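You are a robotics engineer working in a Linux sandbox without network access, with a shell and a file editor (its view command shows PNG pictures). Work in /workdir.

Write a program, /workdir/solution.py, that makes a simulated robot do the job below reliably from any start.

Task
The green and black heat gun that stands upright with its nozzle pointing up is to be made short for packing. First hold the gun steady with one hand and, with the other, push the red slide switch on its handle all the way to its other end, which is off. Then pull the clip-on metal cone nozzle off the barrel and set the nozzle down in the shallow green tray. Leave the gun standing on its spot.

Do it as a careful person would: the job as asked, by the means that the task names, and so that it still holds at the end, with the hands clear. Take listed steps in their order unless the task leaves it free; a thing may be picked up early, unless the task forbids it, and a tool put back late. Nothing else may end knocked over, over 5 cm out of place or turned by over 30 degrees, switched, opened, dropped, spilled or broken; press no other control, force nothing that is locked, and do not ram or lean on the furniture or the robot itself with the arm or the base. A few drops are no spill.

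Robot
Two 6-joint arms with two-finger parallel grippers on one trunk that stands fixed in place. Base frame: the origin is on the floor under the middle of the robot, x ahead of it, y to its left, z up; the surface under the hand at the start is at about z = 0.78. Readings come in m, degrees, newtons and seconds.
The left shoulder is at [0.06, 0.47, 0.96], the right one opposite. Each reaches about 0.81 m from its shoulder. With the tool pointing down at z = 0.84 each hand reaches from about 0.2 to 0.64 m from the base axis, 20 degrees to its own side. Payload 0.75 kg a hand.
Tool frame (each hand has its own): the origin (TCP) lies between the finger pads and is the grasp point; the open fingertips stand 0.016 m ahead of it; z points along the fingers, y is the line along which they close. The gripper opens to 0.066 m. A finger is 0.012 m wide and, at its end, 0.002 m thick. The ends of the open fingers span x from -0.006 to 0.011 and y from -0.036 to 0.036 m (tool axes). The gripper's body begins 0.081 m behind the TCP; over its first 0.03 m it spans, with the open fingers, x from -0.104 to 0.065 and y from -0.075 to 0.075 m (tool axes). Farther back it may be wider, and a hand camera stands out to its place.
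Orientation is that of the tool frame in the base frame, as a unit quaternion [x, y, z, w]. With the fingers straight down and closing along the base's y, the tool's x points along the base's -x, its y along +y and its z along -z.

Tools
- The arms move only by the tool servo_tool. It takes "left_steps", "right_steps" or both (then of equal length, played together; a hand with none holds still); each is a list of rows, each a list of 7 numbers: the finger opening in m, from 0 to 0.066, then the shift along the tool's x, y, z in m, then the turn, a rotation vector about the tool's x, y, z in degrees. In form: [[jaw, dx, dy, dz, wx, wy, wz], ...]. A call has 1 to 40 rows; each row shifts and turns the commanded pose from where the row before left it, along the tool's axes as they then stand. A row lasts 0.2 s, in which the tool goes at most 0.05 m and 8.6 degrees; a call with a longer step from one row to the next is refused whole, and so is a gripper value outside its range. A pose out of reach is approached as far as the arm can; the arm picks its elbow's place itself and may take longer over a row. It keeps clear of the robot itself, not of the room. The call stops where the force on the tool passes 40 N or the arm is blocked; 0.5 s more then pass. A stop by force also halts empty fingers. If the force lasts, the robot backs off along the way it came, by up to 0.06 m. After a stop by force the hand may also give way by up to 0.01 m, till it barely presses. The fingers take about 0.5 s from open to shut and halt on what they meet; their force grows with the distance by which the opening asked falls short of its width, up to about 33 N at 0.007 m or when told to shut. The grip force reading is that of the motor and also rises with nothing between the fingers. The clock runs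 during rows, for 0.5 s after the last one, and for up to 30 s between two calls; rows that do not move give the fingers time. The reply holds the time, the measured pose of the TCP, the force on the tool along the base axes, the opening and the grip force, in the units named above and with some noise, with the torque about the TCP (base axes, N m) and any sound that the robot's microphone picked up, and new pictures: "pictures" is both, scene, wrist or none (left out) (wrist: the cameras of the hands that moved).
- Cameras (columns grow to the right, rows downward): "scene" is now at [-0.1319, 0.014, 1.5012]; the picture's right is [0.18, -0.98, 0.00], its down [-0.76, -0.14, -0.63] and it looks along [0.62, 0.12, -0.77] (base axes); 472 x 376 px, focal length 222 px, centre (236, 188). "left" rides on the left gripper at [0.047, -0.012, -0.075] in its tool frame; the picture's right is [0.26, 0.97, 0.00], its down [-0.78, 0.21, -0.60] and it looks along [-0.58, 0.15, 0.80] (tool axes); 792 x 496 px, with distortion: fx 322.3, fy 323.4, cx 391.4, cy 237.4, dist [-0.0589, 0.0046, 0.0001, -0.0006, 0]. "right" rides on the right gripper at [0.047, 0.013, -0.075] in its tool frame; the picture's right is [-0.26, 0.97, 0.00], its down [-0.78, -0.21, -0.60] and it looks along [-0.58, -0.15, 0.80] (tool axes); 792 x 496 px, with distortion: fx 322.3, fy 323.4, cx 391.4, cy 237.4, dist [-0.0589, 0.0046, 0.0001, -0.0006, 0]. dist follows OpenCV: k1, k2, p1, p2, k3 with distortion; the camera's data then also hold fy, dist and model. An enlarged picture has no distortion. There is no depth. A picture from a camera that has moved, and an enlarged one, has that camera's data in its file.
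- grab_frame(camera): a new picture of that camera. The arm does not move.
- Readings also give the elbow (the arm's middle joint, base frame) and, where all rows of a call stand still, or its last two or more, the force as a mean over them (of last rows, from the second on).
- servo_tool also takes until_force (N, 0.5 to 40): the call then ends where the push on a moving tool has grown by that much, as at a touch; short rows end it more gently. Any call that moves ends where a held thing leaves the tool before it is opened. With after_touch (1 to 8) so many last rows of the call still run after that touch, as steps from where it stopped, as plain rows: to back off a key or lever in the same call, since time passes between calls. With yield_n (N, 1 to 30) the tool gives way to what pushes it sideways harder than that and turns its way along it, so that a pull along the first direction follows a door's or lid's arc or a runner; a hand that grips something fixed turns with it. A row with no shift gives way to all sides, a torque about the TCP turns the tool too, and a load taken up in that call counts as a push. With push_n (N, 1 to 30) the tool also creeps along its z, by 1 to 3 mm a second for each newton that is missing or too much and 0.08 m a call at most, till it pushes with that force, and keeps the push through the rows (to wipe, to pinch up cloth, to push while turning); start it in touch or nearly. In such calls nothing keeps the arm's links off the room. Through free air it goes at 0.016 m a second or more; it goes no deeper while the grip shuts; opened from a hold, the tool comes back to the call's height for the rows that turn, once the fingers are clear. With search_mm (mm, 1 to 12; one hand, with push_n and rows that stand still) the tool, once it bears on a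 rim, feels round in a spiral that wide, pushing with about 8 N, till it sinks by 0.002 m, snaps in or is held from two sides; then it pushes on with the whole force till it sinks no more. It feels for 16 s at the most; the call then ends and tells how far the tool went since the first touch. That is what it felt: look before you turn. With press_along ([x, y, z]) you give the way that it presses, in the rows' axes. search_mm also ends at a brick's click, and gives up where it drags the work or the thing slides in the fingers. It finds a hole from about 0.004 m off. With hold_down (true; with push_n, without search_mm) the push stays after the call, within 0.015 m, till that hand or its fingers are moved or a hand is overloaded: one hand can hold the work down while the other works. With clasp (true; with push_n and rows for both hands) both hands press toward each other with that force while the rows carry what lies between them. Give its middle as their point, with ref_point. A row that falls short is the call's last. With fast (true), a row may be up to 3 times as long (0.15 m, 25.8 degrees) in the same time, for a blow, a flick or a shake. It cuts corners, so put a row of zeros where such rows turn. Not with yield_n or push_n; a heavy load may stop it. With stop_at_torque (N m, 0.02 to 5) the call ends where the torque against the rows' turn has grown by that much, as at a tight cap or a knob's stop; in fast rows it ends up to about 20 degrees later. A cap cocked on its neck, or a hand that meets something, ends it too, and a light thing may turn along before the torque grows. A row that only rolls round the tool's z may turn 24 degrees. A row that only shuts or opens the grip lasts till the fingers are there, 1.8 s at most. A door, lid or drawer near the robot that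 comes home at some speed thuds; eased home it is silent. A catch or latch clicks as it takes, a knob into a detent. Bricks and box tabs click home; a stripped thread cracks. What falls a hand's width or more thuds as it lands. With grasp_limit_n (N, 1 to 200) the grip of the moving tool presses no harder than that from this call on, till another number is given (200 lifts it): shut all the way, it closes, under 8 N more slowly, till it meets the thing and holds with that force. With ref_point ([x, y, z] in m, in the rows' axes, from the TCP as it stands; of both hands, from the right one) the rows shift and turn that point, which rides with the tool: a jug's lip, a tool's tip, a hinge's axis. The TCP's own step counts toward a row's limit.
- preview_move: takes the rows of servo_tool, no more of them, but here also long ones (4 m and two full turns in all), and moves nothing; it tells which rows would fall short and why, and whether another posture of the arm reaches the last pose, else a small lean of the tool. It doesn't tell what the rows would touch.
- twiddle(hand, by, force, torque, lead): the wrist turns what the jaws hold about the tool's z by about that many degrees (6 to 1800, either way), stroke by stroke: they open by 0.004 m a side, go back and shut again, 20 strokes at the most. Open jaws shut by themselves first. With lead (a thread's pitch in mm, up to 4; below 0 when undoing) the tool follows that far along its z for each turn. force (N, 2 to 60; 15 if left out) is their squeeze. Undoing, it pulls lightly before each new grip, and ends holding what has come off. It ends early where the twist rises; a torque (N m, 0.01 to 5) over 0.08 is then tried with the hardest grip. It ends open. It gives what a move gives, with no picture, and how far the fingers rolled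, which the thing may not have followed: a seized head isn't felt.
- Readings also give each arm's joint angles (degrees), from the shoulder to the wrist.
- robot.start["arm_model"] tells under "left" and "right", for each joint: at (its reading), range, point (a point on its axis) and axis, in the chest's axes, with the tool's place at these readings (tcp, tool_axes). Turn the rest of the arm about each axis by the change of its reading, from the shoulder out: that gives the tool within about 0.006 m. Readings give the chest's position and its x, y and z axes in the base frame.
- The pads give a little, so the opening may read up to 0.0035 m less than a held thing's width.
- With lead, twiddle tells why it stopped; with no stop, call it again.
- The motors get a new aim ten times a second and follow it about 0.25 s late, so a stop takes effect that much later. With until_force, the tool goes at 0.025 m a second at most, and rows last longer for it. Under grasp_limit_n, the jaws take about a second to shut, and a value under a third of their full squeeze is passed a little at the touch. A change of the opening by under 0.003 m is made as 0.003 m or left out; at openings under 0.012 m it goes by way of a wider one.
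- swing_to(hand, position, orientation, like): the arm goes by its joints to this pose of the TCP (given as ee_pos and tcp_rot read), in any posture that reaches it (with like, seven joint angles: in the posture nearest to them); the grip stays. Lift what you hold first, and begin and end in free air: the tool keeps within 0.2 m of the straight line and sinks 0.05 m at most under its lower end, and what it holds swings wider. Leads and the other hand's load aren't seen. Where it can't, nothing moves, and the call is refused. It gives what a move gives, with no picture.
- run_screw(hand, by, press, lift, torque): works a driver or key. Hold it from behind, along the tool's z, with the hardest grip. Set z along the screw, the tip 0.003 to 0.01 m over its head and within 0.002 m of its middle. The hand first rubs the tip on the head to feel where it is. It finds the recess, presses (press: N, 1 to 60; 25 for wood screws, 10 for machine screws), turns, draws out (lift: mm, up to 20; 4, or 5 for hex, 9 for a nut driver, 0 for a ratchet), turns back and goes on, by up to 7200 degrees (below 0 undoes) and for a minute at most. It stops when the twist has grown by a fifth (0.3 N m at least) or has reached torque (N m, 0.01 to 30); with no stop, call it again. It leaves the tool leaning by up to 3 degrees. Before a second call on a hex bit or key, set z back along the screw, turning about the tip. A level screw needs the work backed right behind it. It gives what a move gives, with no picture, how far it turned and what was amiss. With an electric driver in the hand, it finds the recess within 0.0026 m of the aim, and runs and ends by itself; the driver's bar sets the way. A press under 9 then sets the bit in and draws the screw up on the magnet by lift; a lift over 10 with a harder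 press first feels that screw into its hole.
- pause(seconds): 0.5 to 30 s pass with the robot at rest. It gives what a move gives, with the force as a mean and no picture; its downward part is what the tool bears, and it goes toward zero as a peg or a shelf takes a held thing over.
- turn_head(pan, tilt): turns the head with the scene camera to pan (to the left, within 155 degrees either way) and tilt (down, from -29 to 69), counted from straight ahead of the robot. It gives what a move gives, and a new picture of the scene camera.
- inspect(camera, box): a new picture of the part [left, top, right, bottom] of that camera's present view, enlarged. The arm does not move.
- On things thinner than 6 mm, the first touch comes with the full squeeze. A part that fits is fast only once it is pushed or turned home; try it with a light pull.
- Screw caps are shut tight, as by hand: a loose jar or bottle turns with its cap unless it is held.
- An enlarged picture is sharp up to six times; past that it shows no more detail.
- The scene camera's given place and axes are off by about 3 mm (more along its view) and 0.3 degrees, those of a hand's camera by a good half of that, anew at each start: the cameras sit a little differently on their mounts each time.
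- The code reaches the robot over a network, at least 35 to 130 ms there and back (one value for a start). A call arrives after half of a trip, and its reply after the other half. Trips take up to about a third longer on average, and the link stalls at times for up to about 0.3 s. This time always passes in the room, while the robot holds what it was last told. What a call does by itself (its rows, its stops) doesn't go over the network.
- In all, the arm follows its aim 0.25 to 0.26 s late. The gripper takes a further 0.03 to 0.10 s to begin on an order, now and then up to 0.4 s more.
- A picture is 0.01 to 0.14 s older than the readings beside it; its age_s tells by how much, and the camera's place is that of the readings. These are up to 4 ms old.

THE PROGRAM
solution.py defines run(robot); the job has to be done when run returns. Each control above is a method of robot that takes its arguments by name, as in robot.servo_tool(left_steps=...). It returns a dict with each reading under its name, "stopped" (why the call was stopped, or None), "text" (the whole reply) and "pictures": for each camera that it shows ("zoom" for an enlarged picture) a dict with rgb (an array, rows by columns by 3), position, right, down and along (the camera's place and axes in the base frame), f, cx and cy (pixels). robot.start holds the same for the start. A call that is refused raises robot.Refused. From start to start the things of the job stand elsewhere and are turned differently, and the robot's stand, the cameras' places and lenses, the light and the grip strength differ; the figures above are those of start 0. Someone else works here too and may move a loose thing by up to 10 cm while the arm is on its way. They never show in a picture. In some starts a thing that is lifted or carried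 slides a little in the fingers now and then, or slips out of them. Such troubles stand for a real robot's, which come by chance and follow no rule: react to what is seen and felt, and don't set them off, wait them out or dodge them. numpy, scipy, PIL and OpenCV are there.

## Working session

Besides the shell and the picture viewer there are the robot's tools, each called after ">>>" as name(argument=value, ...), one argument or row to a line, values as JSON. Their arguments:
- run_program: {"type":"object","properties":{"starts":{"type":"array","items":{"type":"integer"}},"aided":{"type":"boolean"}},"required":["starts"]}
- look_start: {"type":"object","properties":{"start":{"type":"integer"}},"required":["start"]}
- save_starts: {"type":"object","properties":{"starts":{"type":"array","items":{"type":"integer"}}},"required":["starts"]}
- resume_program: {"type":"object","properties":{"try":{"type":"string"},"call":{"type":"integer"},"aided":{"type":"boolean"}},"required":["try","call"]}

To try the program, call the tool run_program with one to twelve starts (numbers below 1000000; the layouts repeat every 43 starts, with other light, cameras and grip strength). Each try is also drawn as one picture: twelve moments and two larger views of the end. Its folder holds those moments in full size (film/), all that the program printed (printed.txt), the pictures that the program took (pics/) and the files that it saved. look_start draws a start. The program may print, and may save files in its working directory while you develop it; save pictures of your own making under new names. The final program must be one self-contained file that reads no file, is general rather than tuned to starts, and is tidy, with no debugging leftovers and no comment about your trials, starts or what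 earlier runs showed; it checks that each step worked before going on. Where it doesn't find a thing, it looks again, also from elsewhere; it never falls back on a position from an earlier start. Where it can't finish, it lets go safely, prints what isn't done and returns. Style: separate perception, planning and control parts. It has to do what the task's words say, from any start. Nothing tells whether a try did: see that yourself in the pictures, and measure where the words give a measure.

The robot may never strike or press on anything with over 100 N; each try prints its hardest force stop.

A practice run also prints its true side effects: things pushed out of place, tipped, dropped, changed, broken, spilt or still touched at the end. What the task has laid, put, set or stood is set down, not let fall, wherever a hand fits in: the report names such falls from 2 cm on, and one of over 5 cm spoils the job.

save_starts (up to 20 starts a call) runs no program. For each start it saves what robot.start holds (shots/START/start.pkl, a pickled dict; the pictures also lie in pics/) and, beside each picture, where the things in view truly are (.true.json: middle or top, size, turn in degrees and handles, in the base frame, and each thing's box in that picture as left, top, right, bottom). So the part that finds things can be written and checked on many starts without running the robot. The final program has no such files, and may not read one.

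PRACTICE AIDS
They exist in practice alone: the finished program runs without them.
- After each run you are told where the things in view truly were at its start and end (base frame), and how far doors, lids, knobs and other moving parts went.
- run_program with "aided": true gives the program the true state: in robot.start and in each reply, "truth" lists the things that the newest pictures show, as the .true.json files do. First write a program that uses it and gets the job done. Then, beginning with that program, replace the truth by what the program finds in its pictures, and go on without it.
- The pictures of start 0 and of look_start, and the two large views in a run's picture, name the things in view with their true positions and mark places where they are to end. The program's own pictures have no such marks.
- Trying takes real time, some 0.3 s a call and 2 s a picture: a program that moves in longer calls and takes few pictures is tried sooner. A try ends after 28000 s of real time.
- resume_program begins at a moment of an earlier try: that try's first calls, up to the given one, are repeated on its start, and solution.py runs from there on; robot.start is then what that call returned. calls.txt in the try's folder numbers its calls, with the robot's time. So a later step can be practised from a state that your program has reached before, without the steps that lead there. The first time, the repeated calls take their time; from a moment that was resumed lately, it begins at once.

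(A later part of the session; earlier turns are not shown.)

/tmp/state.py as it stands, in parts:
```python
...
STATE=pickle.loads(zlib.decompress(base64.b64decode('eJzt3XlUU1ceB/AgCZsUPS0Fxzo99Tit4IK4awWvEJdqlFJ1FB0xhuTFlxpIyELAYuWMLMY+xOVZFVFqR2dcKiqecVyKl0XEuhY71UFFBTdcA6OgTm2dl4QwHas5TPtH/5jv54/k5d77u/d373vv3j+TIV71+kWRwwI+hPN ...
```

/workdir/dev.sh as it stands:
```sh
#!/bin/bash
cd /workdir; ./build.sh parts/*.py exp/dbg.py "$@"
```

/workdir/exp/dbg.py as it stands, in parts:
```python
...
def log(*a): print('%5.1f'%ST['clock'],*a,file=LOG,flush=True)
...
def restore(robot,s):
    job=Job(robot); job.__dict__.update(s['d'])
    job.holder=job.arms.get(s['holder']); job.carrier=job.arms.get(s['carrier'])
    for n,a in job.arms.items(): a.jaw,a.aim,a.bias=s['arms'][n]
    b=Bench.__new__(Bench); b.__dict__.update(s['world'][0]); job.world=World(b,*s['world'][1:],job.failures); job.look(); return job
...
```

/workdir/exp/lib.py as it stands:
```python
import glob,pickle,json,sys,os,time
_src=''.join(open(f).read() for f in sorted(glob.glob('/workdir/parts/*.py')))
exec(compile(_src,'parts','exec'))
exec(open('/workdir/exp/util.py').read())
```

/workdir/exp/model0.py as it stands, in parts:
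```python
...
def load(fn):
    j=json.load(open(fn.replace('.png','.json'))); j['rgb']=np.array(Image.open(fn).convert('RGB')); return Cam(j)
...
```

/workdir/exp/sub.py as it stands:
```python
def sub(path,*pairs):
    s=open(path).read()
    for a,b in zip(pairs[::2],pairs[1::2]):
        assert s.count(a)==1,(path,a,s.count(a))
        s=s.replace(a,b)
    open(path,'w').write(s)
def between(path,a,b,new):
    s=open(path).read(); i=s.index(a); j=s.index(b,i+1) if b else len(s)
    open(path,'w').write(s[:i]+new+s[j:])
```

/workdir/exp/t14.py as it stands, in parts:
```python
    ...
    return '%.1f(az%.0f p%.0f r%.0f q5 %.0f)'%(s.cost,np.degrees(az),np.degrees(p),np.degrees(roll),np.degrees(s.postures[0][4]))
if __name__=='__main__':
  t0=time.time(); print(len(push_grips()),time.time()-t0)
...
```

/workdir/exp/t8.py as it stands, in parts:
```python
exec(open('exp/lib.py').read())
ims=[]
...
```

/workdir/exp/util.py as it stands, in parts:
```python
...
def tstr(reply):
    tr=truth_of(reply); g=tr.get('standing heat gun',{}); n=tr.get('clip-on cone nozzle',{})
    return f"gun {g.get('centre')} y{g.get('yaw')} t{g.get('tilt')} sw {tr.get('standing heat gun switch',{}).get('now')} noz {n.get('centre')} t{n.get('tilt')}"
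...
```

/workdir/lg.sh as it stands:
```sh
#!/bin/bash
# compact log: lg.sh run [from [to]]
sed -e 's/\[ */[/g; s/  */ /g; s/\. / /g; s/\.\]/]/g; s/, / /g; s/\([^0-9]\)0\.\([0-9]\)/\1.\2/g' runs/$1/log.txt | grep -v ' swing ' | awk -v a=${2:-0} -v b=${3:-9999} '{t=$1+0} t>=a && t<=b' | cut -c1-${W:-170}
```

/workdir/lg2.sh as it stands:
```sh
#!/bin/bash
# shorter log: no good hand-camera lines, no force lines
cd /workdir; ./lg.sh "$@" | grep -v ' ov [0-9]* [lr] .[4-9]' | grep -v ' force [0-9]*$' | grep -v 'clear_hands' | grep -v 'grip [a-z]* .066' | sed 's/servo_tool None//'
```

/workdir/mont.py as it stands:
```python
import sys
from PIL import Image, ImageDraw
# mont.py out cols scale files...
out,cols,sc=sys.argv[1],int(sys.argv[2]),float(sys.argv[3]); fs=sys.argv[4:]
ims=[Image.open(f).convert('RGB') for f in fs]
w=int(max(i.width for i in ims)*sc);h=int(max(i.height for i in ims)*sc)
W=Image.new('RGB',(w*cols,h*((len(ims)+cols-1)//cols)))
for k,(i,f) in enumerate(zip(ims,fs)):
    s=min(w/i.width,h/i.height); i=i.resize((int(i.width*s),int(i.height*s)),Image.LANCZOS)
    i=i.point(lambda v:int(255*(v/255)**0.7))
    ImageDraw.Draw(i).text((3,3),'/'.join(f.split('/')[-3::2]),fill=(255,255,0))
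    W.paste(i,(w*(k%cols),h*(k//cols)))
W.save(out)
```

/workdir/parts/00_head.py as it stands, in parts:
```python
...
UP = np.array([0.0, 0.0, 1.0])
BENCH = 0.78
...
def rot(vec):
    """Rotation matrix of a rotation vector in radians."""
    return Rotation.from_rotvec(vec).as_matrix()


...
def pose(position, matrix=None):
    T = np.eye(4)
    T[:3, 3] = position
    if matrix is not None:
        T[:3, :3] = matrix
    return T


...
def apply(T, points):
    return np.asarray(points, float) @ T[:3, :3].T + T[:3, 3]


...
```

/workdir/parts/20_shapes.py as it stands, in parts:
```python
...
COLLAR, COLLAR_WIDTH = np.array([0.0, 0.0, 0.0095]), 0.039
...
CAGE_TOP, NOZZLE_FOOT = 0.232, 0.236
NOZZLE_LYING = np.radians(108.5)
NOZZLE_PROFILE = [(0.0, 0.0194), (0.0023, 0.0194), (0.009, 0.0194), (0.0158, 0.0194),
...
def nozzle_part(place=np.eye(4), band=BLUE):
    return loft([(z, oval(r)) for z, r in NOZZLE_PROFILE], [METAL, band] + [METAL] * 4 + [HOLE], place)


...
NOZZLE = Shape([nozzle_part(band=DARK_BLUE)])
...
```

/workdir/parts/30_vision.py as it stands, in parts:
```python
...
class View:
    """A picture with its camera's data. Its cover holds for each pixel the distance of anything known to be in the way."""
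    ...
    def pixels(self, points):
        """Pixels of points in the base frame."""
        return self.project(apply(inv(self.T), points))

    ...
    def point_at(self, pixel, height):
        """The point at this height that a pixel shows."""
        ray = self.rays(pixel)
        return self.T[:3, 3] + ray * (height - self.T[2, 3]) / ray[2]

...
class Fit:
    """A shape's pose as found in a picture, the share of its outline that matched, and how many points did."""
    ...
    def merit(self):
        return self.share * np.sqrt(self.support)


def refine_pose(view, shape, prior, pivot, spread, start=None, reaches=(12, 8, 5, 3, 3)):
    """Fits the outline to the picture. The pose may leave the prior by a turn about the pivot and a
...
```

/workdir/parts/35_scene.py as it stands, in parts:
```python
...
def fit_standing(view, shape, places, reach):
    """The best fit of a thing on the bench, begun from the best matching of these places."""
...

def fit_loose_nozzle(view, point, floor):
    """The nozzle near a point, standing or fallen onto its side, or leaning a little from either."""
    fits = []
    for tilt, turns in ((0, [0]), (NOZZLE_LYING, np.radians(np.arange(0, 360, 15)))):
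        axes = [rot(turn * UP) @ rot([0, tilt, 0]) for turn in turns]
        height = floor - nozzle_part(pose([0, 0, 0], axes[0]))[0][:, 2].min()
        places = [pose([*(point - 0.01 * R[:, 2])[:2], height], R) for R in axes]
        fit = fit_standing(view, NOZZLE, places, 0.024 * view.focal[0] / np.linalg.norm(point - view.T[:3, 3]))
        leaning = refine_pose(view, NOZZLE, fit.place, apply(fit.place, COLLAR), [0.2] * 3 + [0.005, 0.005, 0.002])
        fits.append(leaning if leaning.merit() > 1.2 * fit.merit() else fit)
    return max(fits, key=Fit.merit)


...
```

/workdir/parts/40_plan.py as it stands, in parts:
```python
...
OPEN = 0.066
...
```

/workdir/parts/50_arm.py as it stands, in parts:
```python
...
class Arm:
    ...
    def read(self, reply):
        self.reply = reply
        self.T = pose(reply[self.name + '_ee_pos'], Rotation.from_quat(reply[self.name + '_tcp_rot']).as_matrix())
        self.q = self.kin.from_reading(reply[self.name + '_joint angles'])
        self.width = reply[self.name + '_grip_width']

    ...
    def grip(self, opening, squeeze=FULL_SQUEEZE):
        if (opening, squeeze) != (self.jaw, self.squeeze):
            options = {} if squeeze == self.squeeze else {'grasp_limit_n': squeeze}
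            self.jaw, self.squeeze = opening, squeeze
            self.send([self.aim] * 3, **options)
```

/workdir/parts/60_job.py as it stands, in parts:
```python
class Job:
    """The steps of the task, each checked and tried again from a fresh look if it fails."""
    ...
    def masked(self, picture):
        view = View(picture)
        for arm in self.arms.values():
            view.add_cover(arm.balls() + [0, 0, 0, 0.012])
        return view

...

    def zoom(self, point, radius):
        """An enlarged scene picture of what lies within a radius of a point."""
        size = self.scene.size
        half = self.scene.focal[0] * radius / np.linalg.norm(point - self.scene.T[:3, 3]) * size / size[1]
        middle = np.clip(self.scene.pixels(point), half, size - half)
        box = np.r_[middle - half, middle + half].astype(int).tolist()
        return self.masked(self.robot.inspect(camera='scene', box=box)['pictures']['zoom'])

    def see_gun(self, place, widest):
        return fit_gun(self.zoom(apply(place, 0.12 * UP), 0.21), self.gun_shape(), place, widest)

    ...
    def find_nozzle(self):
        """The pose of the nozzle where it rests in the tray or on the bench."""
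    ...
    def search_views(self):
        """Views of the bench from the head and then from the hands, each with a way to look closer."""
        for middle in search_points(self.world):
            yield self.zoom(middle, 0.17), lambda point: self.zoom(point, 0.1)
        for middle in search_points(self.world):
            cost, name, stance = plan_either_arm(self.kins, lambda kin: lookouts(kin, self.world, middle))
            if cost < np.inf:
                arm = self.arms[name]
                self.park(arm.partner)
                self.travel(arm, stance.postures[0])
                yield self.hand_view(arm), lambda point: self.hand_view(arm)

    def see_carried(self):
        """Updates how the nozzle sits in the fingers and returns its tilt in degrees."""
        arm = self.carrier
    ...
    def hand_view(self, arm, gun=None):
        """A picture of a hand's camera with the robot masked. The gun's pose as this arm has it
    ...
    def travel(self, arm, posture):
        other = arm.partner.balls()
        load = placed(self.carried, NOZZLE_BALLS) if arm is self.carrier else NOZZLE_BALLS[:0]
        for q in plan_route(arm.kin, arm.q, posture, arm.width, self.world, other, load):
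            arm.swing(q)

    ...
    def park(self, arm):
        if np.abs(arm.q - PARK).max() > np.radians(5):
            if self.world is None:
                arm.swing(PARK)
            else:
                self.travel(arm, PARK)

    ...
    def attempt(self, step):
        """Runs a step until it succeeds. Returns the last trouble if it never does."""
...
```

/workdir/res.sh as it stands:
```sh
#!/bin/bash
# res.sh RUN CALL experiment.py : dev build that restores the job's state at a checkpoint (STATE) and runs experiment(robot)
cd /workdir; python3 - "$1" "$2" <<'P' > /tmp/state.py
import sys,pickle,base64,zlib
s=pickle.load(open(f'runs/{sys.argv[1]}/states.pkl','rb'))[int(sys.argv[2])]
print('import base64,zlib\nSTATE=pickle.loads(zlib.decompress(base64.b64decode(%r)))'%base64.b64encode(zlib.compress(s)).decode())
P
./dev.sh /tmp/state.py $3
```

View /workdir/m1.png

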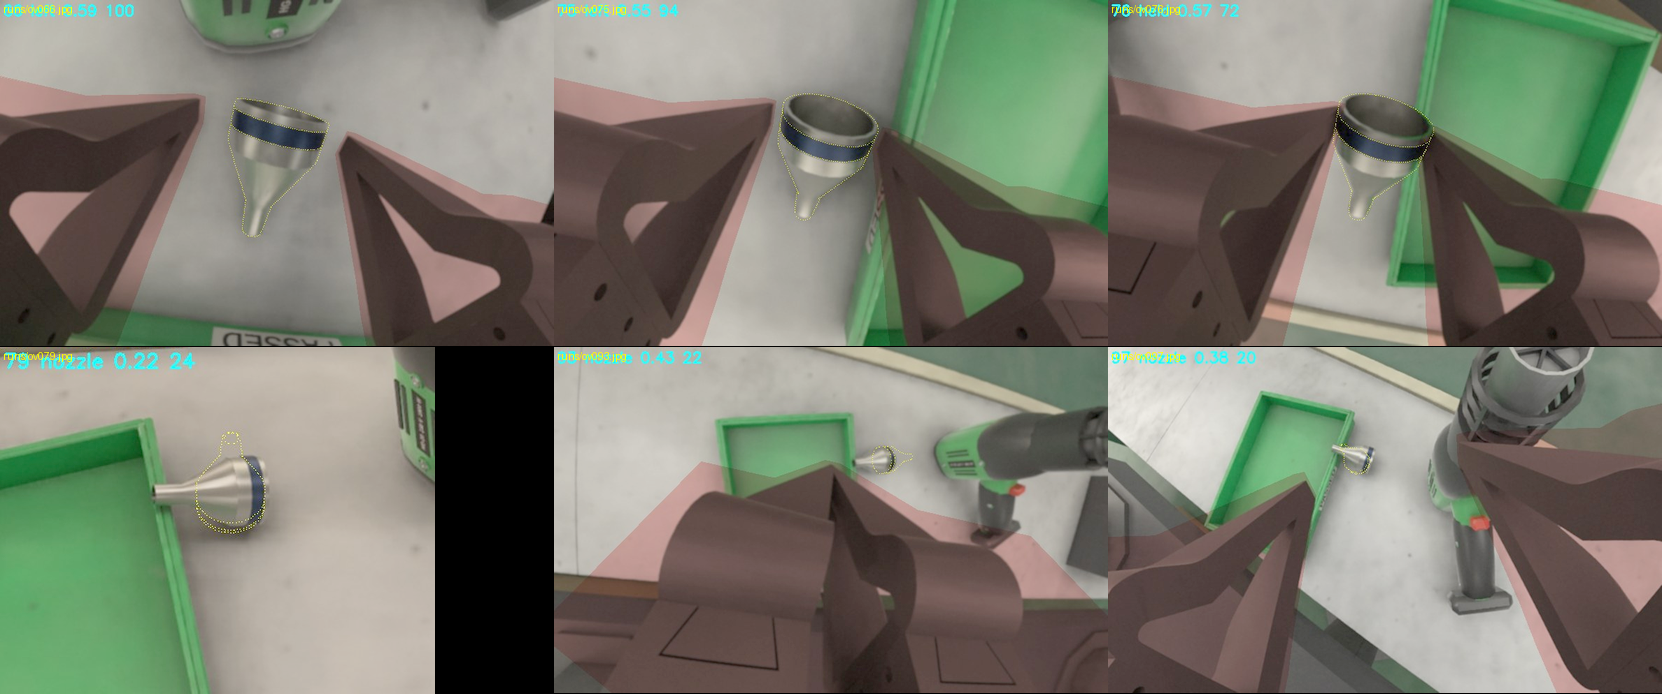

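```bash
cd /workdir && grep -E "^(30[0-7]|33[5-9]|34[0-2]) " runs/039_start11/moves.txt | cut -c1-200; grep -nE "^ *(306|341|411|446)\b" runs/039_start11/calls.txt | cut -c1-300; head -3 runs/039_start11/calls.txt | cut -c1-200; W=200 ./lg2.sh 032_start2 | grep -iE "left the tool|held ov|pop|grip" | cut -c1-200
```

```text
300 417.3 l 3 [0.4167 0.061  0.8061] [ 42.8  35.1  96.3  42.   25.4 109. ] F [-12.  11.   5.] 0.0658 [-11.8   5.6  33.8]
301 418.3 l 2 [0.4173 0.06   0.8063] [ 42.9  35.1  96.2  42.2  25.2 109.1] F [ 12. -10.  -6.] 0.0658 [  7.6  -1.3 -11.9]
302 419.3 l 2 [0.417  0.063  0.8044] [ 42.8  35.1  96.5  40.9  25.2 110.5] F [ 12. -10. -10.] 0.0658 [-2.6 -0.7 -2.3]
303 420.3 l 2 [0.4157 0.0623 0.8068] [ 42.8  34.8  96.6  42.1  25.5 109. ] F [ 12. -13.  -9.] 0.0658 [ 2.3  0.9 -1.8]
305 421.9 l 3 [0.4151 0.063  0.8069] [ 42.7  34.7  96.8  42.3  25.7 108.9] F [ 13. -10.  -2.] 0.0397 [0. 0. 0.]
306 424.7 l 9 [0.4143 0.0635 0.8721] [ 42.7  27.3  95.   32.4  33.2 120.3] F [ 0. -1. -0.] 0.0 [ 42.8  -4.  -60.5]
335 452.6 l 2 [0.3444 0.1099 0.8098] [46.5 38.5 82.6 12.9 69.2 43.9] F [ 14. -16.  -6.] 0.0499 [ 0.3  2.4 -0.5]
336 453.6 l 2 [0.3465 0.1114 0.8097] [46.3 38.5 82.6 12.5 69.1 43.8] F [-10.   8.  -1.] 0.0499 [-4.2  3.2 11.4]
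338 455.2 l 3 [0.347  0.1115 0.8099] [46.3 38.5 82.5 12.5 69.2 43.8] F [-4.  4.  1.] 0.0391 [0. 0. 0.]
339 457.4 l 8 [0.3464 0.1129 0.88  ] [46.3 32.2 79.1 11.7 78.8 45.9] F [ -2.   2. -10.] 0.0391 [ 18.5  -3.2 -83.8]
306:306 315.0 s grab_frame
341:341 353.9 s servo_tool
411:411 424.7 s servo_tool
446:446 460.8 s swing_to
1 2.0 s swing_to
2 3.9 s swing_to
3 5.2 s turn_head
 27.9 grip right .0 .056 33.3 g[.397 -.016 .906] y-142.0 t0 sw.016 n[.437 -.068 1.047] t0
 34.6 grip left .0 .0 25.3 g[.398 -.016 .906] y-142.0 t0 sw.016 n[.438 -.068 1.047] t0
 86.2 grip left .0 .0384 33.3 g[.406 -.021 .906] y-143.0 t0 sw.0 n[.445 -.073 1.047] t0
 96.9 ! 98  pop
103.5 ! 102 servo_tool stopped in row 12 (left hand): the held thing left the tool; the commanded pose is now the measured one thud thud
103.5 TROUBLE the left arm was stopped: stopped in row 12 (left hand): the held thing left the tool; the commanded pose is now the measured one g[.404 -.019 .906] y-143.0 t0 sw.0 n[.517 .109 .795] t10
141.5 grip left .0 .0387 32.5 g[.401 -.016 .906] y-142.0 t0 sw.0 n[.493 .107 .796] t109
143.7 held ov 39 .87 112 tilt 110 [2.4 .2 .8] z .8750 g[.401 -.016 .906] y-142.0 t0 sw.0 n[.495 .106 .865] t109
151.5 held ov 40 .80 107 tilt 27 [.7 .2 .3] z .8636 g[.401 -.016 .906] y-142.0 t0 sw.0 n[.404 .246 .883] t26
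168.1 held ov 41 .71 95 tilt 19 [1.3 -.5 -.3] z .7966 g[.401 -.016 .906] y-142.0 t0 sw.0 n[.401 .242 .818] t16
```

```bash
cd /workdir && grep -hE "held ov|grip left 0.0 " runs/039_start11/log.txt | cut -c1-110; grep -h "held ov" runs/038*/log.txt | cut -c1-90 | awk 'NR%3==1'
```

```text
152.7   grip left 0.0 0.0386 32.7 g[0.416, -0.05, 0.906] y-49.0 t0 sw0.0 n[0.495, 0.148, 0.795] t108
155.1   held ov 9 0.73 95 tilt 106 [3.7 0.1 0.5] z 0.8590 g[0.416, -0.05, 0.906] y-49.0 t0 sw0.0 n[0.492, 0.15
162.8   held ov 10 0.68 86 tilt 29 [3.2 0.3 1.2] z 0.8644 g[0.416, -0.05, 0.906] y-49.0 t0 sw0.0 n[0.407, 0.22
175.0   held ov 11 0.71 95 tilt 23 [ 3.1 -0.4  1.1] z 0.8080 g[0.416, -0.05, 0.906] y-49.0 t0 sw0.0 n[0.405, 0
203.5   grip left 0.0 0.0394 33.1 g[0.416, -0.05, 0.906] y-49.0 t0 sw0.0 n[0.391, 0.22, 0.814] t0
233.9   grip left 0.0 0.0386 33.2 g[0.416, -0.05, 0.906] y-49.0 t0 sw0.0 n[0.321, 0.405, 0.795] t108
236.3   held ov 27 0.88 113 tilt 112 [ 2.1 -0.4 10.9] z 0.8750 g[0.416, -0.05, 0.906] y-49.0 t0 sw0.0 n[0.317,
242.1   held ov 28 0.72 91 tilt 29 [ 2.3 -0.4 11.3] z 0.8790 g[0.416, -0.05, 0.906] y-49.0 t0 sw0.0 n[0.391, 0
259.7   held ov 29 0.60 80 tilt 9 [ 0.6 -1.5 10.5] z 0.8016 g[0.416, -0.05, 0.906] y-49.0 t0 sw0.0 n[0.384, 0.
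285.0   grip left 0.0 0.0397 33.1 g[0.416, -0.05, 0.906] y-49.0 t0 sw0.0 n[0.385, 0.274, 0.815] t3
319.6   grip left 0.0 0.038 33.2 g[0.416, -0.05, 0.906] y-49.0 t0 sw0.0 n[0.277, 0.427, 0.796] t108
321.8   held ov 46 0.77 98 tilt 107 [ 2.8 -1.2 -0.3] z 0.8683 g[0.416, -0.05, 0.906] y-49.0 t0 sw0.0 n[0.273, 
330.0   held ov 47 0.80 101 tilt 24 [ 3.  -1.5 -0.7] z 0.8802 g[0.416, -0.05, 0.906] y-49.0 t0 sw0.0 n[0.422, 
344.4   held ov 48 0.75 97 tilt 24 [ 2.7 -0.5 -2.5] z 0.8056 g[0.416, -0.05, 0.906] y-49.0 t0 sw0.0 n[0.418, 0
346.1   grip left 0.0 0.0377 7.0 g[0.416, -0.05, 0.906] y-49.0 t0 sw0.0 n[0.418, 0.229, 0.82] t25
347.7   held ov 49 0.76 98 tilt 23 [ 3.3 -0.4 -3.2] z 0.8058 g[0.416, -0.05, 0.906] y-49.0 t0 sw0.0 n[0.415, 0
384.6   grip left 0.0 0.0394 33.2 g[0.416, -0.05, 0.906] y-49.0 t0 sw0.0 n[0.403, 0.228, 0.814] t0
421.9   grip left 0.0 0.0397 33.0 g[0.416, -0.05, 0.906] y-49.0 t0 sw0.0 n[0.417, 0.075, 0.795] t108
455.2   grip left 0.0 0.0391 33.3 g[0.416, -0.05, 0.906] y-49.0 t0 sw0.0 n[0.361, 0.114, 0.795] t108
457.4   held ov 76 0.57 72 tilt 105 [ 3.4 -0.9  9.5] z 0.8800 g[0.416, -0.05, 0.906] y-49.0 t0 sw0.0 n[0.36, 0
132.0   held ov 38 0.74 105 tilt 4 [ 4.  -0.6  5.5] z 1.0757 g[0.436, 0.017, 0.907] y25.0 
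 96.7   held ov 32 0.65 115 tilt 16 [15.8 -0.   3.5] z 1.0710 g[0.401, -0.229, 0.906] y57.
125.4   held ov 39 0.81 117 tilt 6 [ 5.1 -0.1  5.2] z 1.0945 g[0.365, 0.038, 0.906] y-39.0
136.6   held ov 38 0.69 94 tilt 2 [5.7 0.4 4.9] z 1.0725 g[0.433, -0.106, 0.906] y-2.0 t0 
100.3   held ov 32 0.82 106 tilt 7 [ 2.8 -0.2  5.8] z 1.0595 g[0.445, -0.092, 0.906] y-37.
107.9   held ov 33 0.67 113 tilt 9 [9.9 1.2 8.6] z 1.0712 g[0.33, -0.041, 0.906] y-40.0 t0
147.2   held ov 41 0.64 91 tilt 7 [ 6.7 -0.7  4.7] z 1.0689 g[0.576, 0.027, 0.906] y33.0 t
113.0   held ov 32 0.71 111 tilt 9 [6.9 0.6 4.5] z 1.0672 g[0.327, -0.152, 0.907] y104.0 t
143.9   held ov 39 0.71 109 tilt 7 [5.3 0.2 3.8] z 1.0650 g[0.298, -0.262, 0.912] y29.0 t4
```

```bash
cd /workdir && cat > /tmp/e.py <<'E'
exec(open('exp/sub.py').read())
between('parts/35_scene.py','def fit_loose_nozzle','        axes = [','''def fit_loose_nozzle(view, point, floor):
    """The nozzle near a point: standing, fallen onto its side, or propped up on something."""
    fits = []
    for tilt in NOZZLE_TILTS:
        turns = np.radians(np.arange(0, 360, 15)) if tilt else [0]
''')
sub('parts/20_shapes.py','NOZZLE_LYING = np.radians(108.5)','NOZZLE_TILTS = np.radians([0, 108.5, 35, 70, 140])')
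between('parts/60_job.py','    def zoom(','    def see_gun','''    def enlarged(self, camera, view, point, radius):
        """An enlarged picture of what lies within a radius of a point in a camera's present view."""
        share = min(view.focal[0] * radius / np.linalg.norm(point - view.T[:3, 3]) / view.size[1], 0.5)
        half = share * view.size
        middle = np.clip(view.pixels(point), half, view.size - half)
        box = np.r_[middle - half, middle + half].astype(int).tolist()
        return self.robot.inspect(camera=camera, box=box)['pictures']['zoom']

    def zoom(self, point, radius):
        return self.masked(self.enlarged('scene', self.scene, point, radius))

''')
sub('parts/60_job.py','''                self.park(arm.partner)
                self.travel(arm, stance.postures[0])
                yield self.hand_view(arm), lambda point: self.hand_view(arm)
''','''                self.park(arm.partner)
                arm.grip(OPEN)
                self.travel(arm, stance.postures[0])
                view = self.hand_view(arm)
                yield view, lambda point: View(self.enlarged(name, view, point, 0.1))
''')
E
python3 /tmp/e.py && sed -n '/^def fit_loose_nozzle/,/^def fit_held/p' parts/35_scene.py && sed -i 's/NOZZLE_LYING/NOZZLE_TILTS[1]/' exp/t36.py && python3 - <<'E'
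import pickle
print(sorted(pickle.load(open('/workdir/runs/039_start11/states.pkl','rb'))))
E
grep -n "" runs/039_start11/calls.txt | sed -n '446,454p'
```

```text
def fit_loose_nozzle(view, point, floor):
    """The nozzle near a point: standing, fallen onto its side, or propped up on something."""
    fits = []
    for tilt in NOZZLE_TILTS:
        turns = np.radians(np.arange(0, 360, 15)) if tilt else [0]
        axes = [rot(turn * UP) @ rot([0, tilt, 0]) for turn in turns]
        height = floor - nozzle_part(pose([0, 0, 0], axes[0]))[0][:, 2].min()
        places = [pose([*(point - 0.01 * R[:, 2])[:2], height], R) for R in axes]
        fit = fit_standing(view, NOZZLE, places, 0.024 * view.focal[0] / np.linalg.norm(point - view.T[:3, 3]))
        leaning = refine_pose(view, NOZZLE, fit.place, apply(fit.place, COLLAR), [0.2] * 3 + [0.005, 0.005, 0.002])
        fits.append(leaning if leaning.merit() > 1.2 * fit.merit() else fit)
    return max(fits, key=Fit.merit)


def fit_held_nozzle(view, tool, held):
[17, 19, 48, 75, 77, 79, 105, 107, 126, 155, 157, 159, 183, 185, 207, 240, 242, 244, 283, 285, 312, 314, 339, 347, 409, 470, 531, 592]
446:446 460.8 s swing_to
447:447 462.7 s swing_to
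448:448 463.8 s turn_head
449:449 464.2 s inspect
450:450 466.3 s turn_head
451:451 466.7 s inspect
452:452 467.9 s inspect
453:453 468.0 s inspect
454:454 468.2 s inspect
```

```bash
cd /workdir && cat > exp/find.py <<'E'

def experiment(robot):
    job=restore(robot,STATE)
    log('head',job.find_nozzle()[:3,3])
    sv=Job.search_views
    def hands(self):
        for i,v in enumerate(sv(self)):
            if i>=6: yield v
    Job.search_views=hands
    t=job.attempt(job.nozzle_to_tray); log('RESULT',t,tstr())
    job.attempt(job.finish)
E
./res.sh 039_start11 347 exp/find.py
```

```text
(no output)
```

>>> resume_program(
  try="039_start11",
  call=452,
  aided=true,
)

```text
start 11: the program ran to its end; ended at 800 s after 264 calls; force stops 0; side effects: gun stand/cap was dropped, not set down; picture: runs/040_start11/film.png
truly, at the start (base frame, m): standing heat gun middle [0.417, -0.046, 0.906], turned -49.0 degrees; standing heat gun switch middle [0.409, -0.053, 0.868], slid to 0.016 (shut 0.0, open 0.016); clip-on cone nozzle middle [0.466, -0.004, 1.046], turned -49.0 degrees; passed tray top [0.334, 0.227, 0.784], turned 13.0 degrees; passed tray middle [0.334, 0.227, 0.795], turned 13.0 degrees
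truly, at the end (base frame, m): standing heat gun middle [0.416, -0.05, 0.906], turned -49.0 degrees; standing heat gun switch middle [0.42, -0.047, 0.874], slid to 0.0 (shut 0.0, open 0.016); clip-on cone nozzle middle [0.372, 0.208, 0.814], turned -172.0 degrees; passed tray top [0.356, 0.196, 0.784], turned 13.0 degrees; parts tray middle [0.39, -0.516, 0.84], turned 89.0 degrees
truly, parts that move: standing heat gun switch slides from 0 (shut) to 16 (open) mm: 16 at the start, -0 to 16 on the way, 0 at the end
trouble: the left camera does not show the work where it should be
trouble: the right camera does not show the work where it should be
trouble: the left camera does not show the work where it should be
trouble: the left camera does not show the work where it should be
trouble: the left camera does not show the work where it should be
```

```bash
cd /workdir && python3 rep.py 040; W=150 ./lg.sh 040_start11 | grep -vE "clear_hands|survey|scene ov|fingers|grip.* .066" | sed 's/g\[.*sw.0//' | head -90
```

```text
040_start11 ongun:0.34 ongun:0.32 PICK L1.4 [502.7 the left camera does not show the work where it sh] ongun:0.33 PICK R4.0 [562.1 the right camera does not show the work where it s] ongun:0.34 PICK L2.9 [616.4 the left camera does not show the work where it sh] ongun:0.34 PICK L2.1 [656.0 the left camera does not show the work where it sh] ongun:0.34 PICK L2.5 [710.0 the left camera does not show the work where it sh] ongun:0.33 PICK L1.6 t109/108 t32/25 T t22/21 =>  None n[0.372, 0.208, 0.814] t0 end800.2
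 .0 find_nozzle call 1
 .0 nozzle ov 1 .25 25 [.4591 .1462 .8065] [-.6362 -.2412 -.7328]  n[.357 .378 .795] t108
 .0 nozzle ov 2 .76 93 [.3577 .379 .7943] [-.2649 -.9104 -.3178]  n[.357 .378 .795] t108
 .0 head [.3656 .4063 .8038]
471.0 on gun False [('.33' 56) ('.23' 44) ('.34' 70)]
471.0 on gun False [('.28' 48) ('.27' 51) ('.32' 66)]
471.0 find_nozzle call 8
478.0 nozzle ov 4 .25 37 [.4694 .2831 .794 ] [.1986 -.9276 -.3163]  n[.357 .378 .795] t108
478.0 nozzle ov 5 .21 32 [.2523 .2816 .8067] [.6709 -.0702 -.7382]  n[.357 .378 .795] t108
478.0 nozzle ov 6 .41 21 [.5949 .1936 .7941] [-.3833 -.8674 -.3173]  n[.357 .378 .795] t108
492.0 nozzle ov 7 .45 89 [.3573 .4276 .7943] [-.2713 -.9085 -.3177]  n[.357 .378 .795] t108
492.0 pick_nozzle call 25
499.8 approach left 1.4(az73 p56 r-180) q[26 18 132 -48 47 -42]
502.7 TROUBLE the left camera does not show the work where it should be  n[.357 .378 .795] t108
502.7 ov 8 l .29 27 3 [5.7 -42 -1 ] [-1.5 -1 -2.1] F [4 -1 5] 
503.9 press left [0 0 0] z .8832 [-4 3 -1] .0658  n[.357 .378 .795] t108
510.1 on gun False [('.33' 56) ('.27' 51) ('.31' 64)]
510.1 find_nozzle call 41
514.8 nozzle ov 11 .31 44 [.4465 .2853 .7941] [-.9388 -.1404 -.3145]  n[.357 .378 .795] t108
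514.8 nozzle ov 12 .19 26 [.2464 .033 .7941] [.8658 -.3872 -.3169]  n[.357 .378 .795] t108
514.8 nozzle ov 13 .21 28 [.257 .1039 .7917] [.8941 -.0263 -.4471]  n[.357 .378 .795] t108
529.6 nozzle ov 14 .33 57 [.3621 .461 .7941] [.0025 .9485 -.3166]  n[.357 .378 .795] t108
529.6 nozzle ov 15 .40 67 [.3589 .4051 .8062] [-.3476 -.5406 -.7661]  n[.357 .378 .795] t108
529.6 nozzle ov 16 .19 34 [.4305 .3124 .8085] [-.9004 -.2687 .3422]  n[.357 .378 .795] t108
540.2 nozzle ov 17 .30 44 [.2521 -.3543 .7907] [.8616 -.0224 -.5072]  n[.357 .378 .795] t108
540.2 nozzle ov 18 .19 30 [.1881 -.1382 .8084] [-.9106 .2334 .3411]  n[.357 .378 .795] t108
540.2 nozzle ov 19 .30 43 [.5469 -.1742 .7926] [-.9137 .0543 -.4028]  n[.357 .378 .795] t108
553.1 nozzle ov 20 .51 25 [.3074 -.2651 .8161] [-.0574 -.4831 .8737]  n[.357 .378 .795] t108
553.1 pick_nozzle call 69
559.1 approach right 4.0(az-141 p89 r137) q[41 17 124 0 41 -41]
562.1 TROUBLE the right camera does not show the work where it should be  n[.357 .378 .795] t108
562.1 ov 21 r .00 0 3 [-0 0 0] [0 0 0] F [3 1 7] 
563.2 press right [0 0 0] z .9000 [3 2 2] .0661  n[.357 .378 .795] t108
569.4 on gun False [('.26' 46) ('.26' 50) ('.34' 69)]
569.4 find_nozzle call 83
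574.1 nozzle ov 24 .25 36 [.4468 .2849 .7941] [-.9367 -.1521 -.3154]  n[.357 .378 .795] t108
574.1 nozzle ov 25 .27 43 [.2522 .2835 .8065] [.6746 -.0069 -.7382]  n[.357 .378 .795] t108
574.1 nozzle ov 26 .16 28 [.431 -.3371 .8165] [-.0724 -.5317 .8438]  n[.357 .378 .795] t108
588.5 nozzle ov 27 .42 72 [.3709 .4605 .7941] [.2105 .9248 -.3169]  n[.357 .378 .795] t108
588.5 nozzle ov 28 .38 64 [.3589 .4051 .8061] [-.3468 -.5413 -.766 ]  n[.357 .378 .795] t108
588.5 nozzle ov 29 .21 33 [.366 .3641 .8085] [-.1615 .9257 .3421]  n[.357 .378 .795] t108
602.5 nozzle ov 30 .24 40 [.1958 -.0921 .813 ] [-.7335 -.0047 .6797]  n[.357 .378 .795] t108
602.5 nozzle ov 31 .18 25 [.2038 -.276 .7953] [-.0097 .9635 -.2675]  n[.357 .378 .795] t108
602.5 nozzle ov 32 .50 117 [.2918 .1522 .8003] [.95 .1587 -.2687]  n[.357 .378 .795] t108
602.5 pick_nozzle call 107
613.5 approach left 2.9(az-144 p56 r-154) q[39 28 109 39 59 24]
616.4 TROUBLE the left camera does not show the work where it should be  n[.357 .378 .795] t108
616.4 ov 33 l .12 13 3 [-4.7 -17.5 14.9] [-1.9 1.7 1.6] F [5 -1 6] 
617.6 press left [0 0 0] z .8937 [-4 3 2] .0658  n[.357 .378 .795] t108
623.9 on gun False [('.28' 50) ('.24' 45) ('.34' 71)]
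623.9 find_nozzle call 121
628.7 nozzle ov 36 .30 43 [.4456 .285 .7947] [-.9512 -.1472 -.2711]  n[.357 .378 .795] t108
628.7 nozzle ov 37 .23 32 [.2443 .0375 .7913] [.889 -.0369 -.4565]  n[.357 .378 .795] t108
628.7 nozzle ov 38 .22 33 [.2522 .281 .8069] [.6766 -.1025 -.7292]  n[.357 .378 .795] t108
642.7 nozzle ov 39 .39 74 [.3594 .4249 .7946] [-.368 -.8739 -.3176]  n[.357 .378 .795] t108
642.7 nozzle ov 40 .44 70 [.3674 .4247 .8103] [.132 .8029 -.5814]  n[.357 .378 .795] t108
642.7 pick_nozzle call 138
653.0 approach left 2.1(az-104 p39 r176) q[-15 28 119 46 71 34]
656.0 TROUBLE the left camera does not show the work where it should be  n[.357 .378 .795] t108
656.0 ov 41 l .18 17 3 [-5.2 .7 -6.1] [-.3 .1 -.8] F [3 1 6] 
657.2 press left [0 0 0] z .8835 [2 0 -0] .0658  n[.357 .378 .795] t108
663.5 on gun False [('.32' 55) ('.26' 50) ('.34' 69)]
663.5 find_nozzle call 154
668.3 nozzle ov 44 .30 43 [.4468 .285 .7941] [-.9365 -.1521 -.3159]  n[.357 .378 .795] t108
668.3 nozzle ov 45 .16 25 [.2172 .05 .8081] [.6111 -.728 .3108]  n[.357 .378 .795] t108
668.3 nozzle ov 46 .22 34 [.2503 .2807 .8061] [.6298 -.1299 -.7658]  n[.357 .378 .795] t108
682.8 nozzle ov 47 .42 83 [.3574 .4265 .7944] [-.2676 -.9097 -.3174]  n[.357 .378 .795] t108
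682.8 nozzle ov 48 .34 57 [.3586 .4053 .8062] [-.3517 -.5387 -.7656]  n[.357 .378 .795] t108
682.8 nozzle ov 49 .19 35 [.4217 .3101 .8092] [-.8771 -.3023 .3733]  n[.357 .378 .795] t108
696.1 nozzle ov 50 .23 36 [.2082 -.0843 .8061] [.2804 .9326 .2273]  n[.357 .378 .795] t108
696.1 nozzle ov 51 .19 27 [.1997 -.2586 .7941] [.3416 .8847 -.3172]  n[.357 .378 .795] t108
696.1 nozzle ov 52 .45 94 [.2937 .1536 .8026] [.971 .1385 -.1949]  n[.357 .378 .795] t108
696.1 pick_nozzle call 178
706.9 approach left 2.5(az-155 p47 r-160) q[37 35 101 40 72 20]
710.0 TROUBLE the left camera does not show the work where it should be  n[.357 .378 .795] t108
710.0 ov 53 l .12 14 3 [1.8 -20.8 8.3] [-2.1 1.5 1.2] F [3 -1 4] 
711.2 press left [0 0 0] z .8837 [5 -1 -0] .0658  n[.357 .378 .795] t108
717.6 on gun False [('.32' 55) ('.26' 50) ('.33' 68)]
717.6 find_nozzle call 192
722.4 nozzle ov 56 .31 44 [.4469 .2848 .794 ] [-.9359 -.1573 -.3151]  n[.357 .378 .795] t108
722.4 nozzle ov 57 .23 32 [.2449 .0383 .7916] [.8985 -.0276 -.4381]  n[.357 .378 .795] t108
722.4 nozzle ov 58 .24 35 [.2653 .2887 .7923] [.9087 -.0565 -.4137]  n[.357 .378 .795] t108
736.9 nozzle ov 59 .44 86 [.3575 .4263 .7944] [-.2604 -.9119 -.3171]  n[.357 .378 .795] t108
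736.9 pick_nozzle call 208
744.7 approach left 1.6(az74 p42 r0) q[32 25 129 -56 60 151]
748.6 ov 60 l .42 41 3 [9.9 -34.5 -7.1] [-2.4 -.2 2.2] F [3 -3 7] 
750.5 ov 61 l .36 59 4 [-2.5 -17.5 10 ] [1.1 .6 -.5] F [-10 8 5] 
751.7 ov 62 l .50 92 4 [.1 -0 .9] [-1.5 3 -4.7] F [-10 8 6] 
755.1 ov 63 l .49 106 1 [-1.6 -.6 .4] [-0 .2 -.2] F [-3 4 -7] 
757.5 ov 64 l .49 119 1 [-1 0 -.7] [-.1 .2 .5] F [-9 8 6] 
```

```bash
cd /workdir && python3 mont.py m1.png 3 0.65 runs/040_start11/ov0{02,07,08,20,32,40}.jpg; ls runs/040_start11/pics | head -30 | tr '\n' ' '
```

```text
498_zoom.json 498_zoom.png 499_scene.json 499_scene.png 500_zoom.json 500_zoom.png 501_zoom.json 501_zoom.png 502_zoom.json 502_zoom.png 503_scene.json 503_scene.png 504_zoom.json 504_zoom.png 505_zoom.json 505_zoom.png 506_zoom.json 506_zoom.png 507_zoom.json 507_zoom.png 508_zoom.json 508_zoom.png 509_zoom.json 509_zoom.png 510_zoom.json 510_zoom.png 511_zoom.json 511_zoom.png 512_zoom.json 512_zoom.png 
```

View /workdir/m1.png

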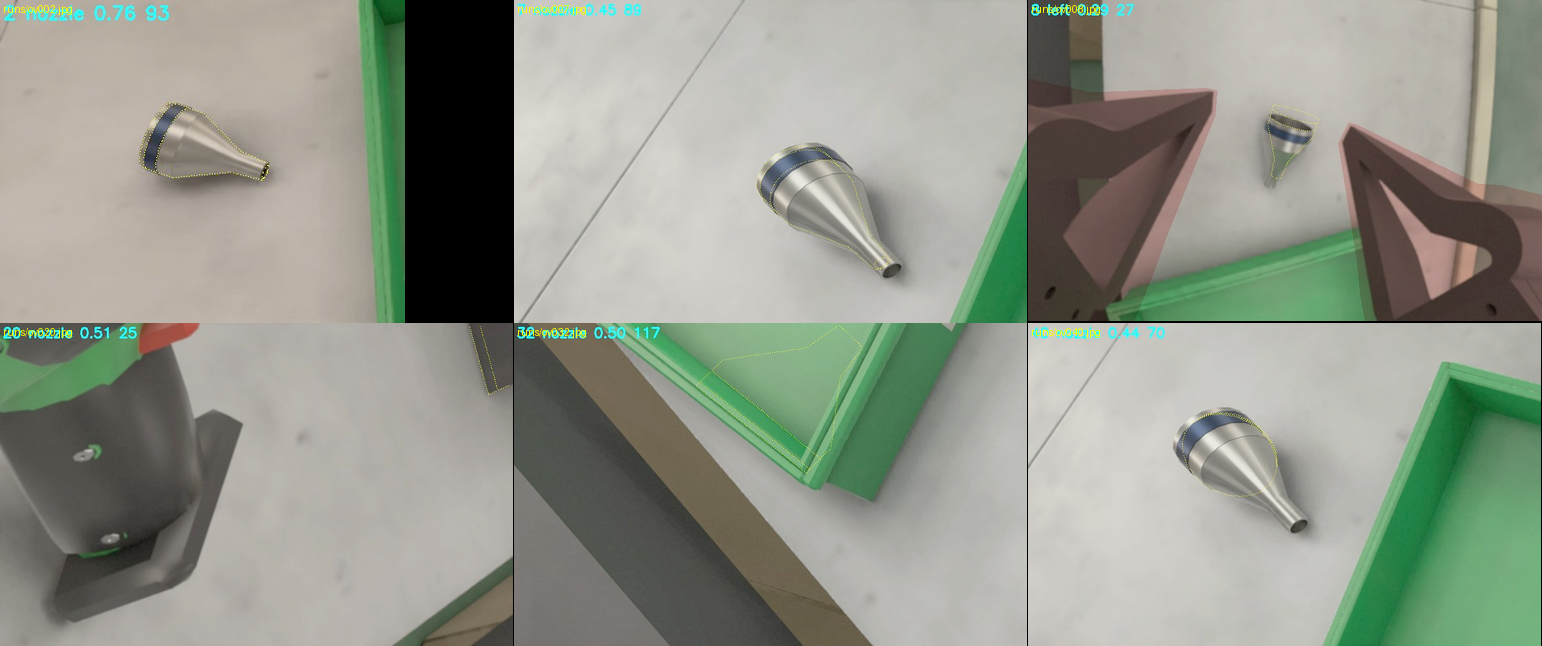

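```bash
cd /workdir && cat > exp/t37.py <<'E'
exec(open('exp/lib.py').read())
def load(p):
    d=json.load(open(p.replace('.png','.json'))); d['rgb']=np.array(Image.open(p).convert('RGB')); return d
def fit2(view, point, floor, slack):
    fits = []
    for tilt in NOZZLE_TILTS:
        turns = np.radians(np.arange(0, 360, 15)) if tilt else [0]
        axes = [rot(turn * UP) @ rot([0, tilt, 0]) for turn in turns]
        height = floor - nozzle_part(pose([0, 0, 0], axes[0]))[0][:, 2].min()
        places = [pose([*(point - 0.01 * R[:, 2])[:2], height], R) for R in axes]
        fit = fit_standing(view, NOZZLE, places, 0.024 * view.focal[0] / np.linalg.norm(point - view.T[:3, 3]))
        leaning = refine_pose(view, NOZZLE, fit.place, apply(fit.place, COLLAR), [0.2] * 3 + [2.5*slack,2.5*slack,slack], reaches=(16,12,8,5,3,3))
        fits.append(leaning if leaning.merit() > 1.2 * fit.merit() else fit)
    return max(fits, key=Fit.merit)
if __name__=='__main__':
  ims=[]
  for p in sorted(glob.glob('runs/040_start11/pics/*zoom.png')):
    if Image.open(p).size[0]<600: continue
    v=View(load(p)); pt=v.point_at(v.size/2,BENCH+.012)
    out=[]
    for s in (0.002,0.03):
        f=fit2(v,pt,BENCH,s); out.append('%.2f %3d %s'%(f.share,f.support,np.round(apply(f.place,.03*UP),3)))
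    print(p[-12:-9],np.round(pt[:2],2),'d %.2f'%np.linalg.norm(pt-v.T[:3,3]),*out,flush=True)
E
python3 exp/t37.py; cat runs/040_start11/pics/498_zoom.json
```

```text
516 [0.48 0.31] d 0.36 0.29  43 [0.469 0.283 0.794] 0.34  48 [0.471 0.285 0.787]
517 [0.24 0.29] d 0.37 0.21  32 [0.252 0.282 0.807] 0.19  31 [0.261 0.279 0.823]
518 [0.51 0.23] d 0.35 0.14  26 [0.486 0.26  0.808] 0.14  26 [0.486 0.26  0.808]
523 [0.37 0.49] d 0.60 0.33  55 [0.359 0.465 0.789] 0.41  85 [0.372 0.421 0.846]
549 [0.48 0.31] d 0.36 0.34  49 [0.469 0.283 0.794] 0.30  43 [0.471 0.285 0.786]
550 [0.2  0.05] d 0.41 0.16  26 [0.217 0.049 0.808] 0.16  26 [0.217 0.049 0.808]
551 [0.22 0.12] d 0.39 0.20  27 [0.247 0.097 0.792] 0.21  28 [0.247 0.097 0.793]
556 [0.37 0.49] d 0.60 0.34  60 [0.363 0.463 0.797] 0.37  75 [0.373 0.42  0.844]
557 [0.36 0.4 ] d 0.53 0.42  77 [0.356 0.411 0.794] 0.54  89 [0.357 0.451 0.767]
558 [0.45 0.35] d 0.50 0.16  25 [0.447 0.34  0.794] 0.16  25 [0.447 0.34  0.794]
563 [ 0.21 -0.36] d 0.40 0.20  33 [ 0.229 -0.379  0.809] 0.24  37 [ 0.212 -0.386  0.787]
564 [ 0.2  -0.15] d 0.42 0.18  27 [ 0.188 -0.137  0.808] 0.21  33 [ 0.209 -0.151  0.828]
565 [ 0.57 -0.18] d 0.36 0.29  42 [ 0.547 -0.183  0.792] 0.29  38 [ 0.56  -0.175  0.769]
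569 [ 0.32 -0.13] d 0.59 0.11  30 [ 0.323 -0.109  0.806] 0.11  30 [ 0.323 -0.109  0.806]
592 [0.48 0.31] d 0.36 0.26  38 [0.471 0.283 0.794] 0.26  38 [0.471 0.283 0.794]
593 [0.24 0.29] d 0.38 0.22  32 [0.252 0.299 0.807] 0.21  36 [0.267 0.278 0.833]
594 [ 0.41 -0.27] d 0.58 0.14  28 [ 0.395 -0.242  0.805] 0.14  29 [ 0.393 -0.242  0.805]
599 [0.37 0.49] d 0.59 0.28  52 [0.379 0.472 0.811] 0.37  76 [0.372 0.42  0.845]
600 [0.36 0.41] d 0.53 0.42  75 [0.359 0.423 0.794] 0.69 139 [0.358 0.381 0.824]
601 [0.4  0.34] d 0.48 0.19  33 [0.377 0.334 0.808] 0.18  32 [0.366 0.35  0.816]
606 [ 0.2  -0.06] d 0.44 0.25  33 [ 0.207 -0.068  0.806] 0.25  33 [ 0.207 -0.068  0.806]
607 [ 0.2  -0.27] d 0.40 0.17  27 [ 0.188 -0.243  0.816] 0.17  27 [ 0.188 -0.243  0.816]
608 [0.24 0.15] d 0.55 0.29  68 [0.259 0.159 0.816] 0.29  68 [0.259 0.159 0.816]
631 [0.48 0.31] d 0.36 0.30  44 [0.47  0.283 0.794] 0.33  46 [0.473 0.287 0.779]
632 [0.2  0.05] d 0.41 0.19  27 [0.211 0.05  0.809] 0.19  27 [0.211 0.05  0.809]
633 [0.24 0.29] d 0.37 0.23  35 [0.252 0.281 0.807] 0.20  29 [0.269 0.287 0.794]
638 [0.37 0.48] d 0.59 0.31  56 [0.364 0.465 0.798] 0.39  72 [0.365 0.428 0.819]
639 [0.37 0.41] d 0.53 0.39  71 [0.357 0.411 0.794] 0.54  89 [0.358 0.45  0.768]
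665 [0.48 0.31] d 0.36 0.19  34 [0.451 0.34  0.812] 0.22  31 [0.452 0.302 0.775]
666 [0.21 0.06] d 0.41 0.16  23 [0.246 0.034 0.794] 0.16  23 [0.246 0.034 0.794]
667 [0.24 0.29] d 0.37 0.21  30 [0.265 0.297 0.792] 0.24  40 [0.264 0.279 0.827]
672 [0.37 0.49] d 0.60 0.24  40 [0.362 0.469 0.794] 0.40  68 [0.361 0.428 0.811]
673 [0.37 0.41] d 0.53 0.39  71 [0.356 0.411 0.794] 0.55  91 [0.357 0.452 0.766]
674 [0.45 0.35] d 0.50 0.18  28 [0.452 0.335 0.794] 0.18  28 [0.452 0.335 0.794]
678 [ 0.2  -0.07] d 0.44 0.22  34 [ 0.207 -0.073  0.794] 0.22  33 [ 0.195 -0.064  0.773]
679 [ 0.2  -0.27] d 0.40 0.18  29 [ 0.187 -0.287  0.816] 0.23  34 [ 0.197 -0.285  0.822]
681 [0.25 0.14] d 0.54 0.31  68 [0.259 0.156 0.816] 0.31  68 [0.259 0.156 0.816]
704 [0.48 0.31] d 0.36 0.21  36 [0.451 0.34  0.811] 0.26  38 [0.472 0.288 0.784]
705 [0.21 0.05] d 0.41 0.22  31 [0.245 0.038 0.792] 0.24  43 [0.282 0.08  0.863]
706 [0.24 0.29] d 0.37 0.27  39 [0.264 0.289 0.792] 0.24  34 [0.266 0.288 0.796]
711 [0.37 0.48] d 0.59 0.35  63 [0.363 0.466 0.796] 0.41  85 [0.373 0.42  0.845]
767 [0.38 0.22] d 0.33 0.76  68 [0.38  0.213 0.806] 0.70  52 [0.38  0.214 0.809]
{"position": [-0.1321, -0.0052, 1.4995], "right": [-0.0694, -0.9976, 0.0], "down": [-0.786, 0.0547, -0.6158], "along": [0.6144, -0.0427, -0.7879], "f": 1418.7, "cx": 318.2, "cy": 552.2, "age_s": 0.125}
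```

```bash
cd /workdir && ls runs/040_start11/pics/*{left,right}.png | head -8; python3 mont.py m1.png 3 0.65 $(ls runs/040_start11/pics/*{left,right}.png | sort | head -9)
```

```text
runs/040_start11/pics/515_left.png
runs/040_start11/pics/522_right.png
runs/040_start11/pics/528_left.png
runs/040_start11/pics/530_left.png
runs/040_start11/pics/532_left.png
runs/040_start11/pics/548_left.png
runs/040_start11/pics/555_right.png
runs/040_start11/pics/562_right.png
```

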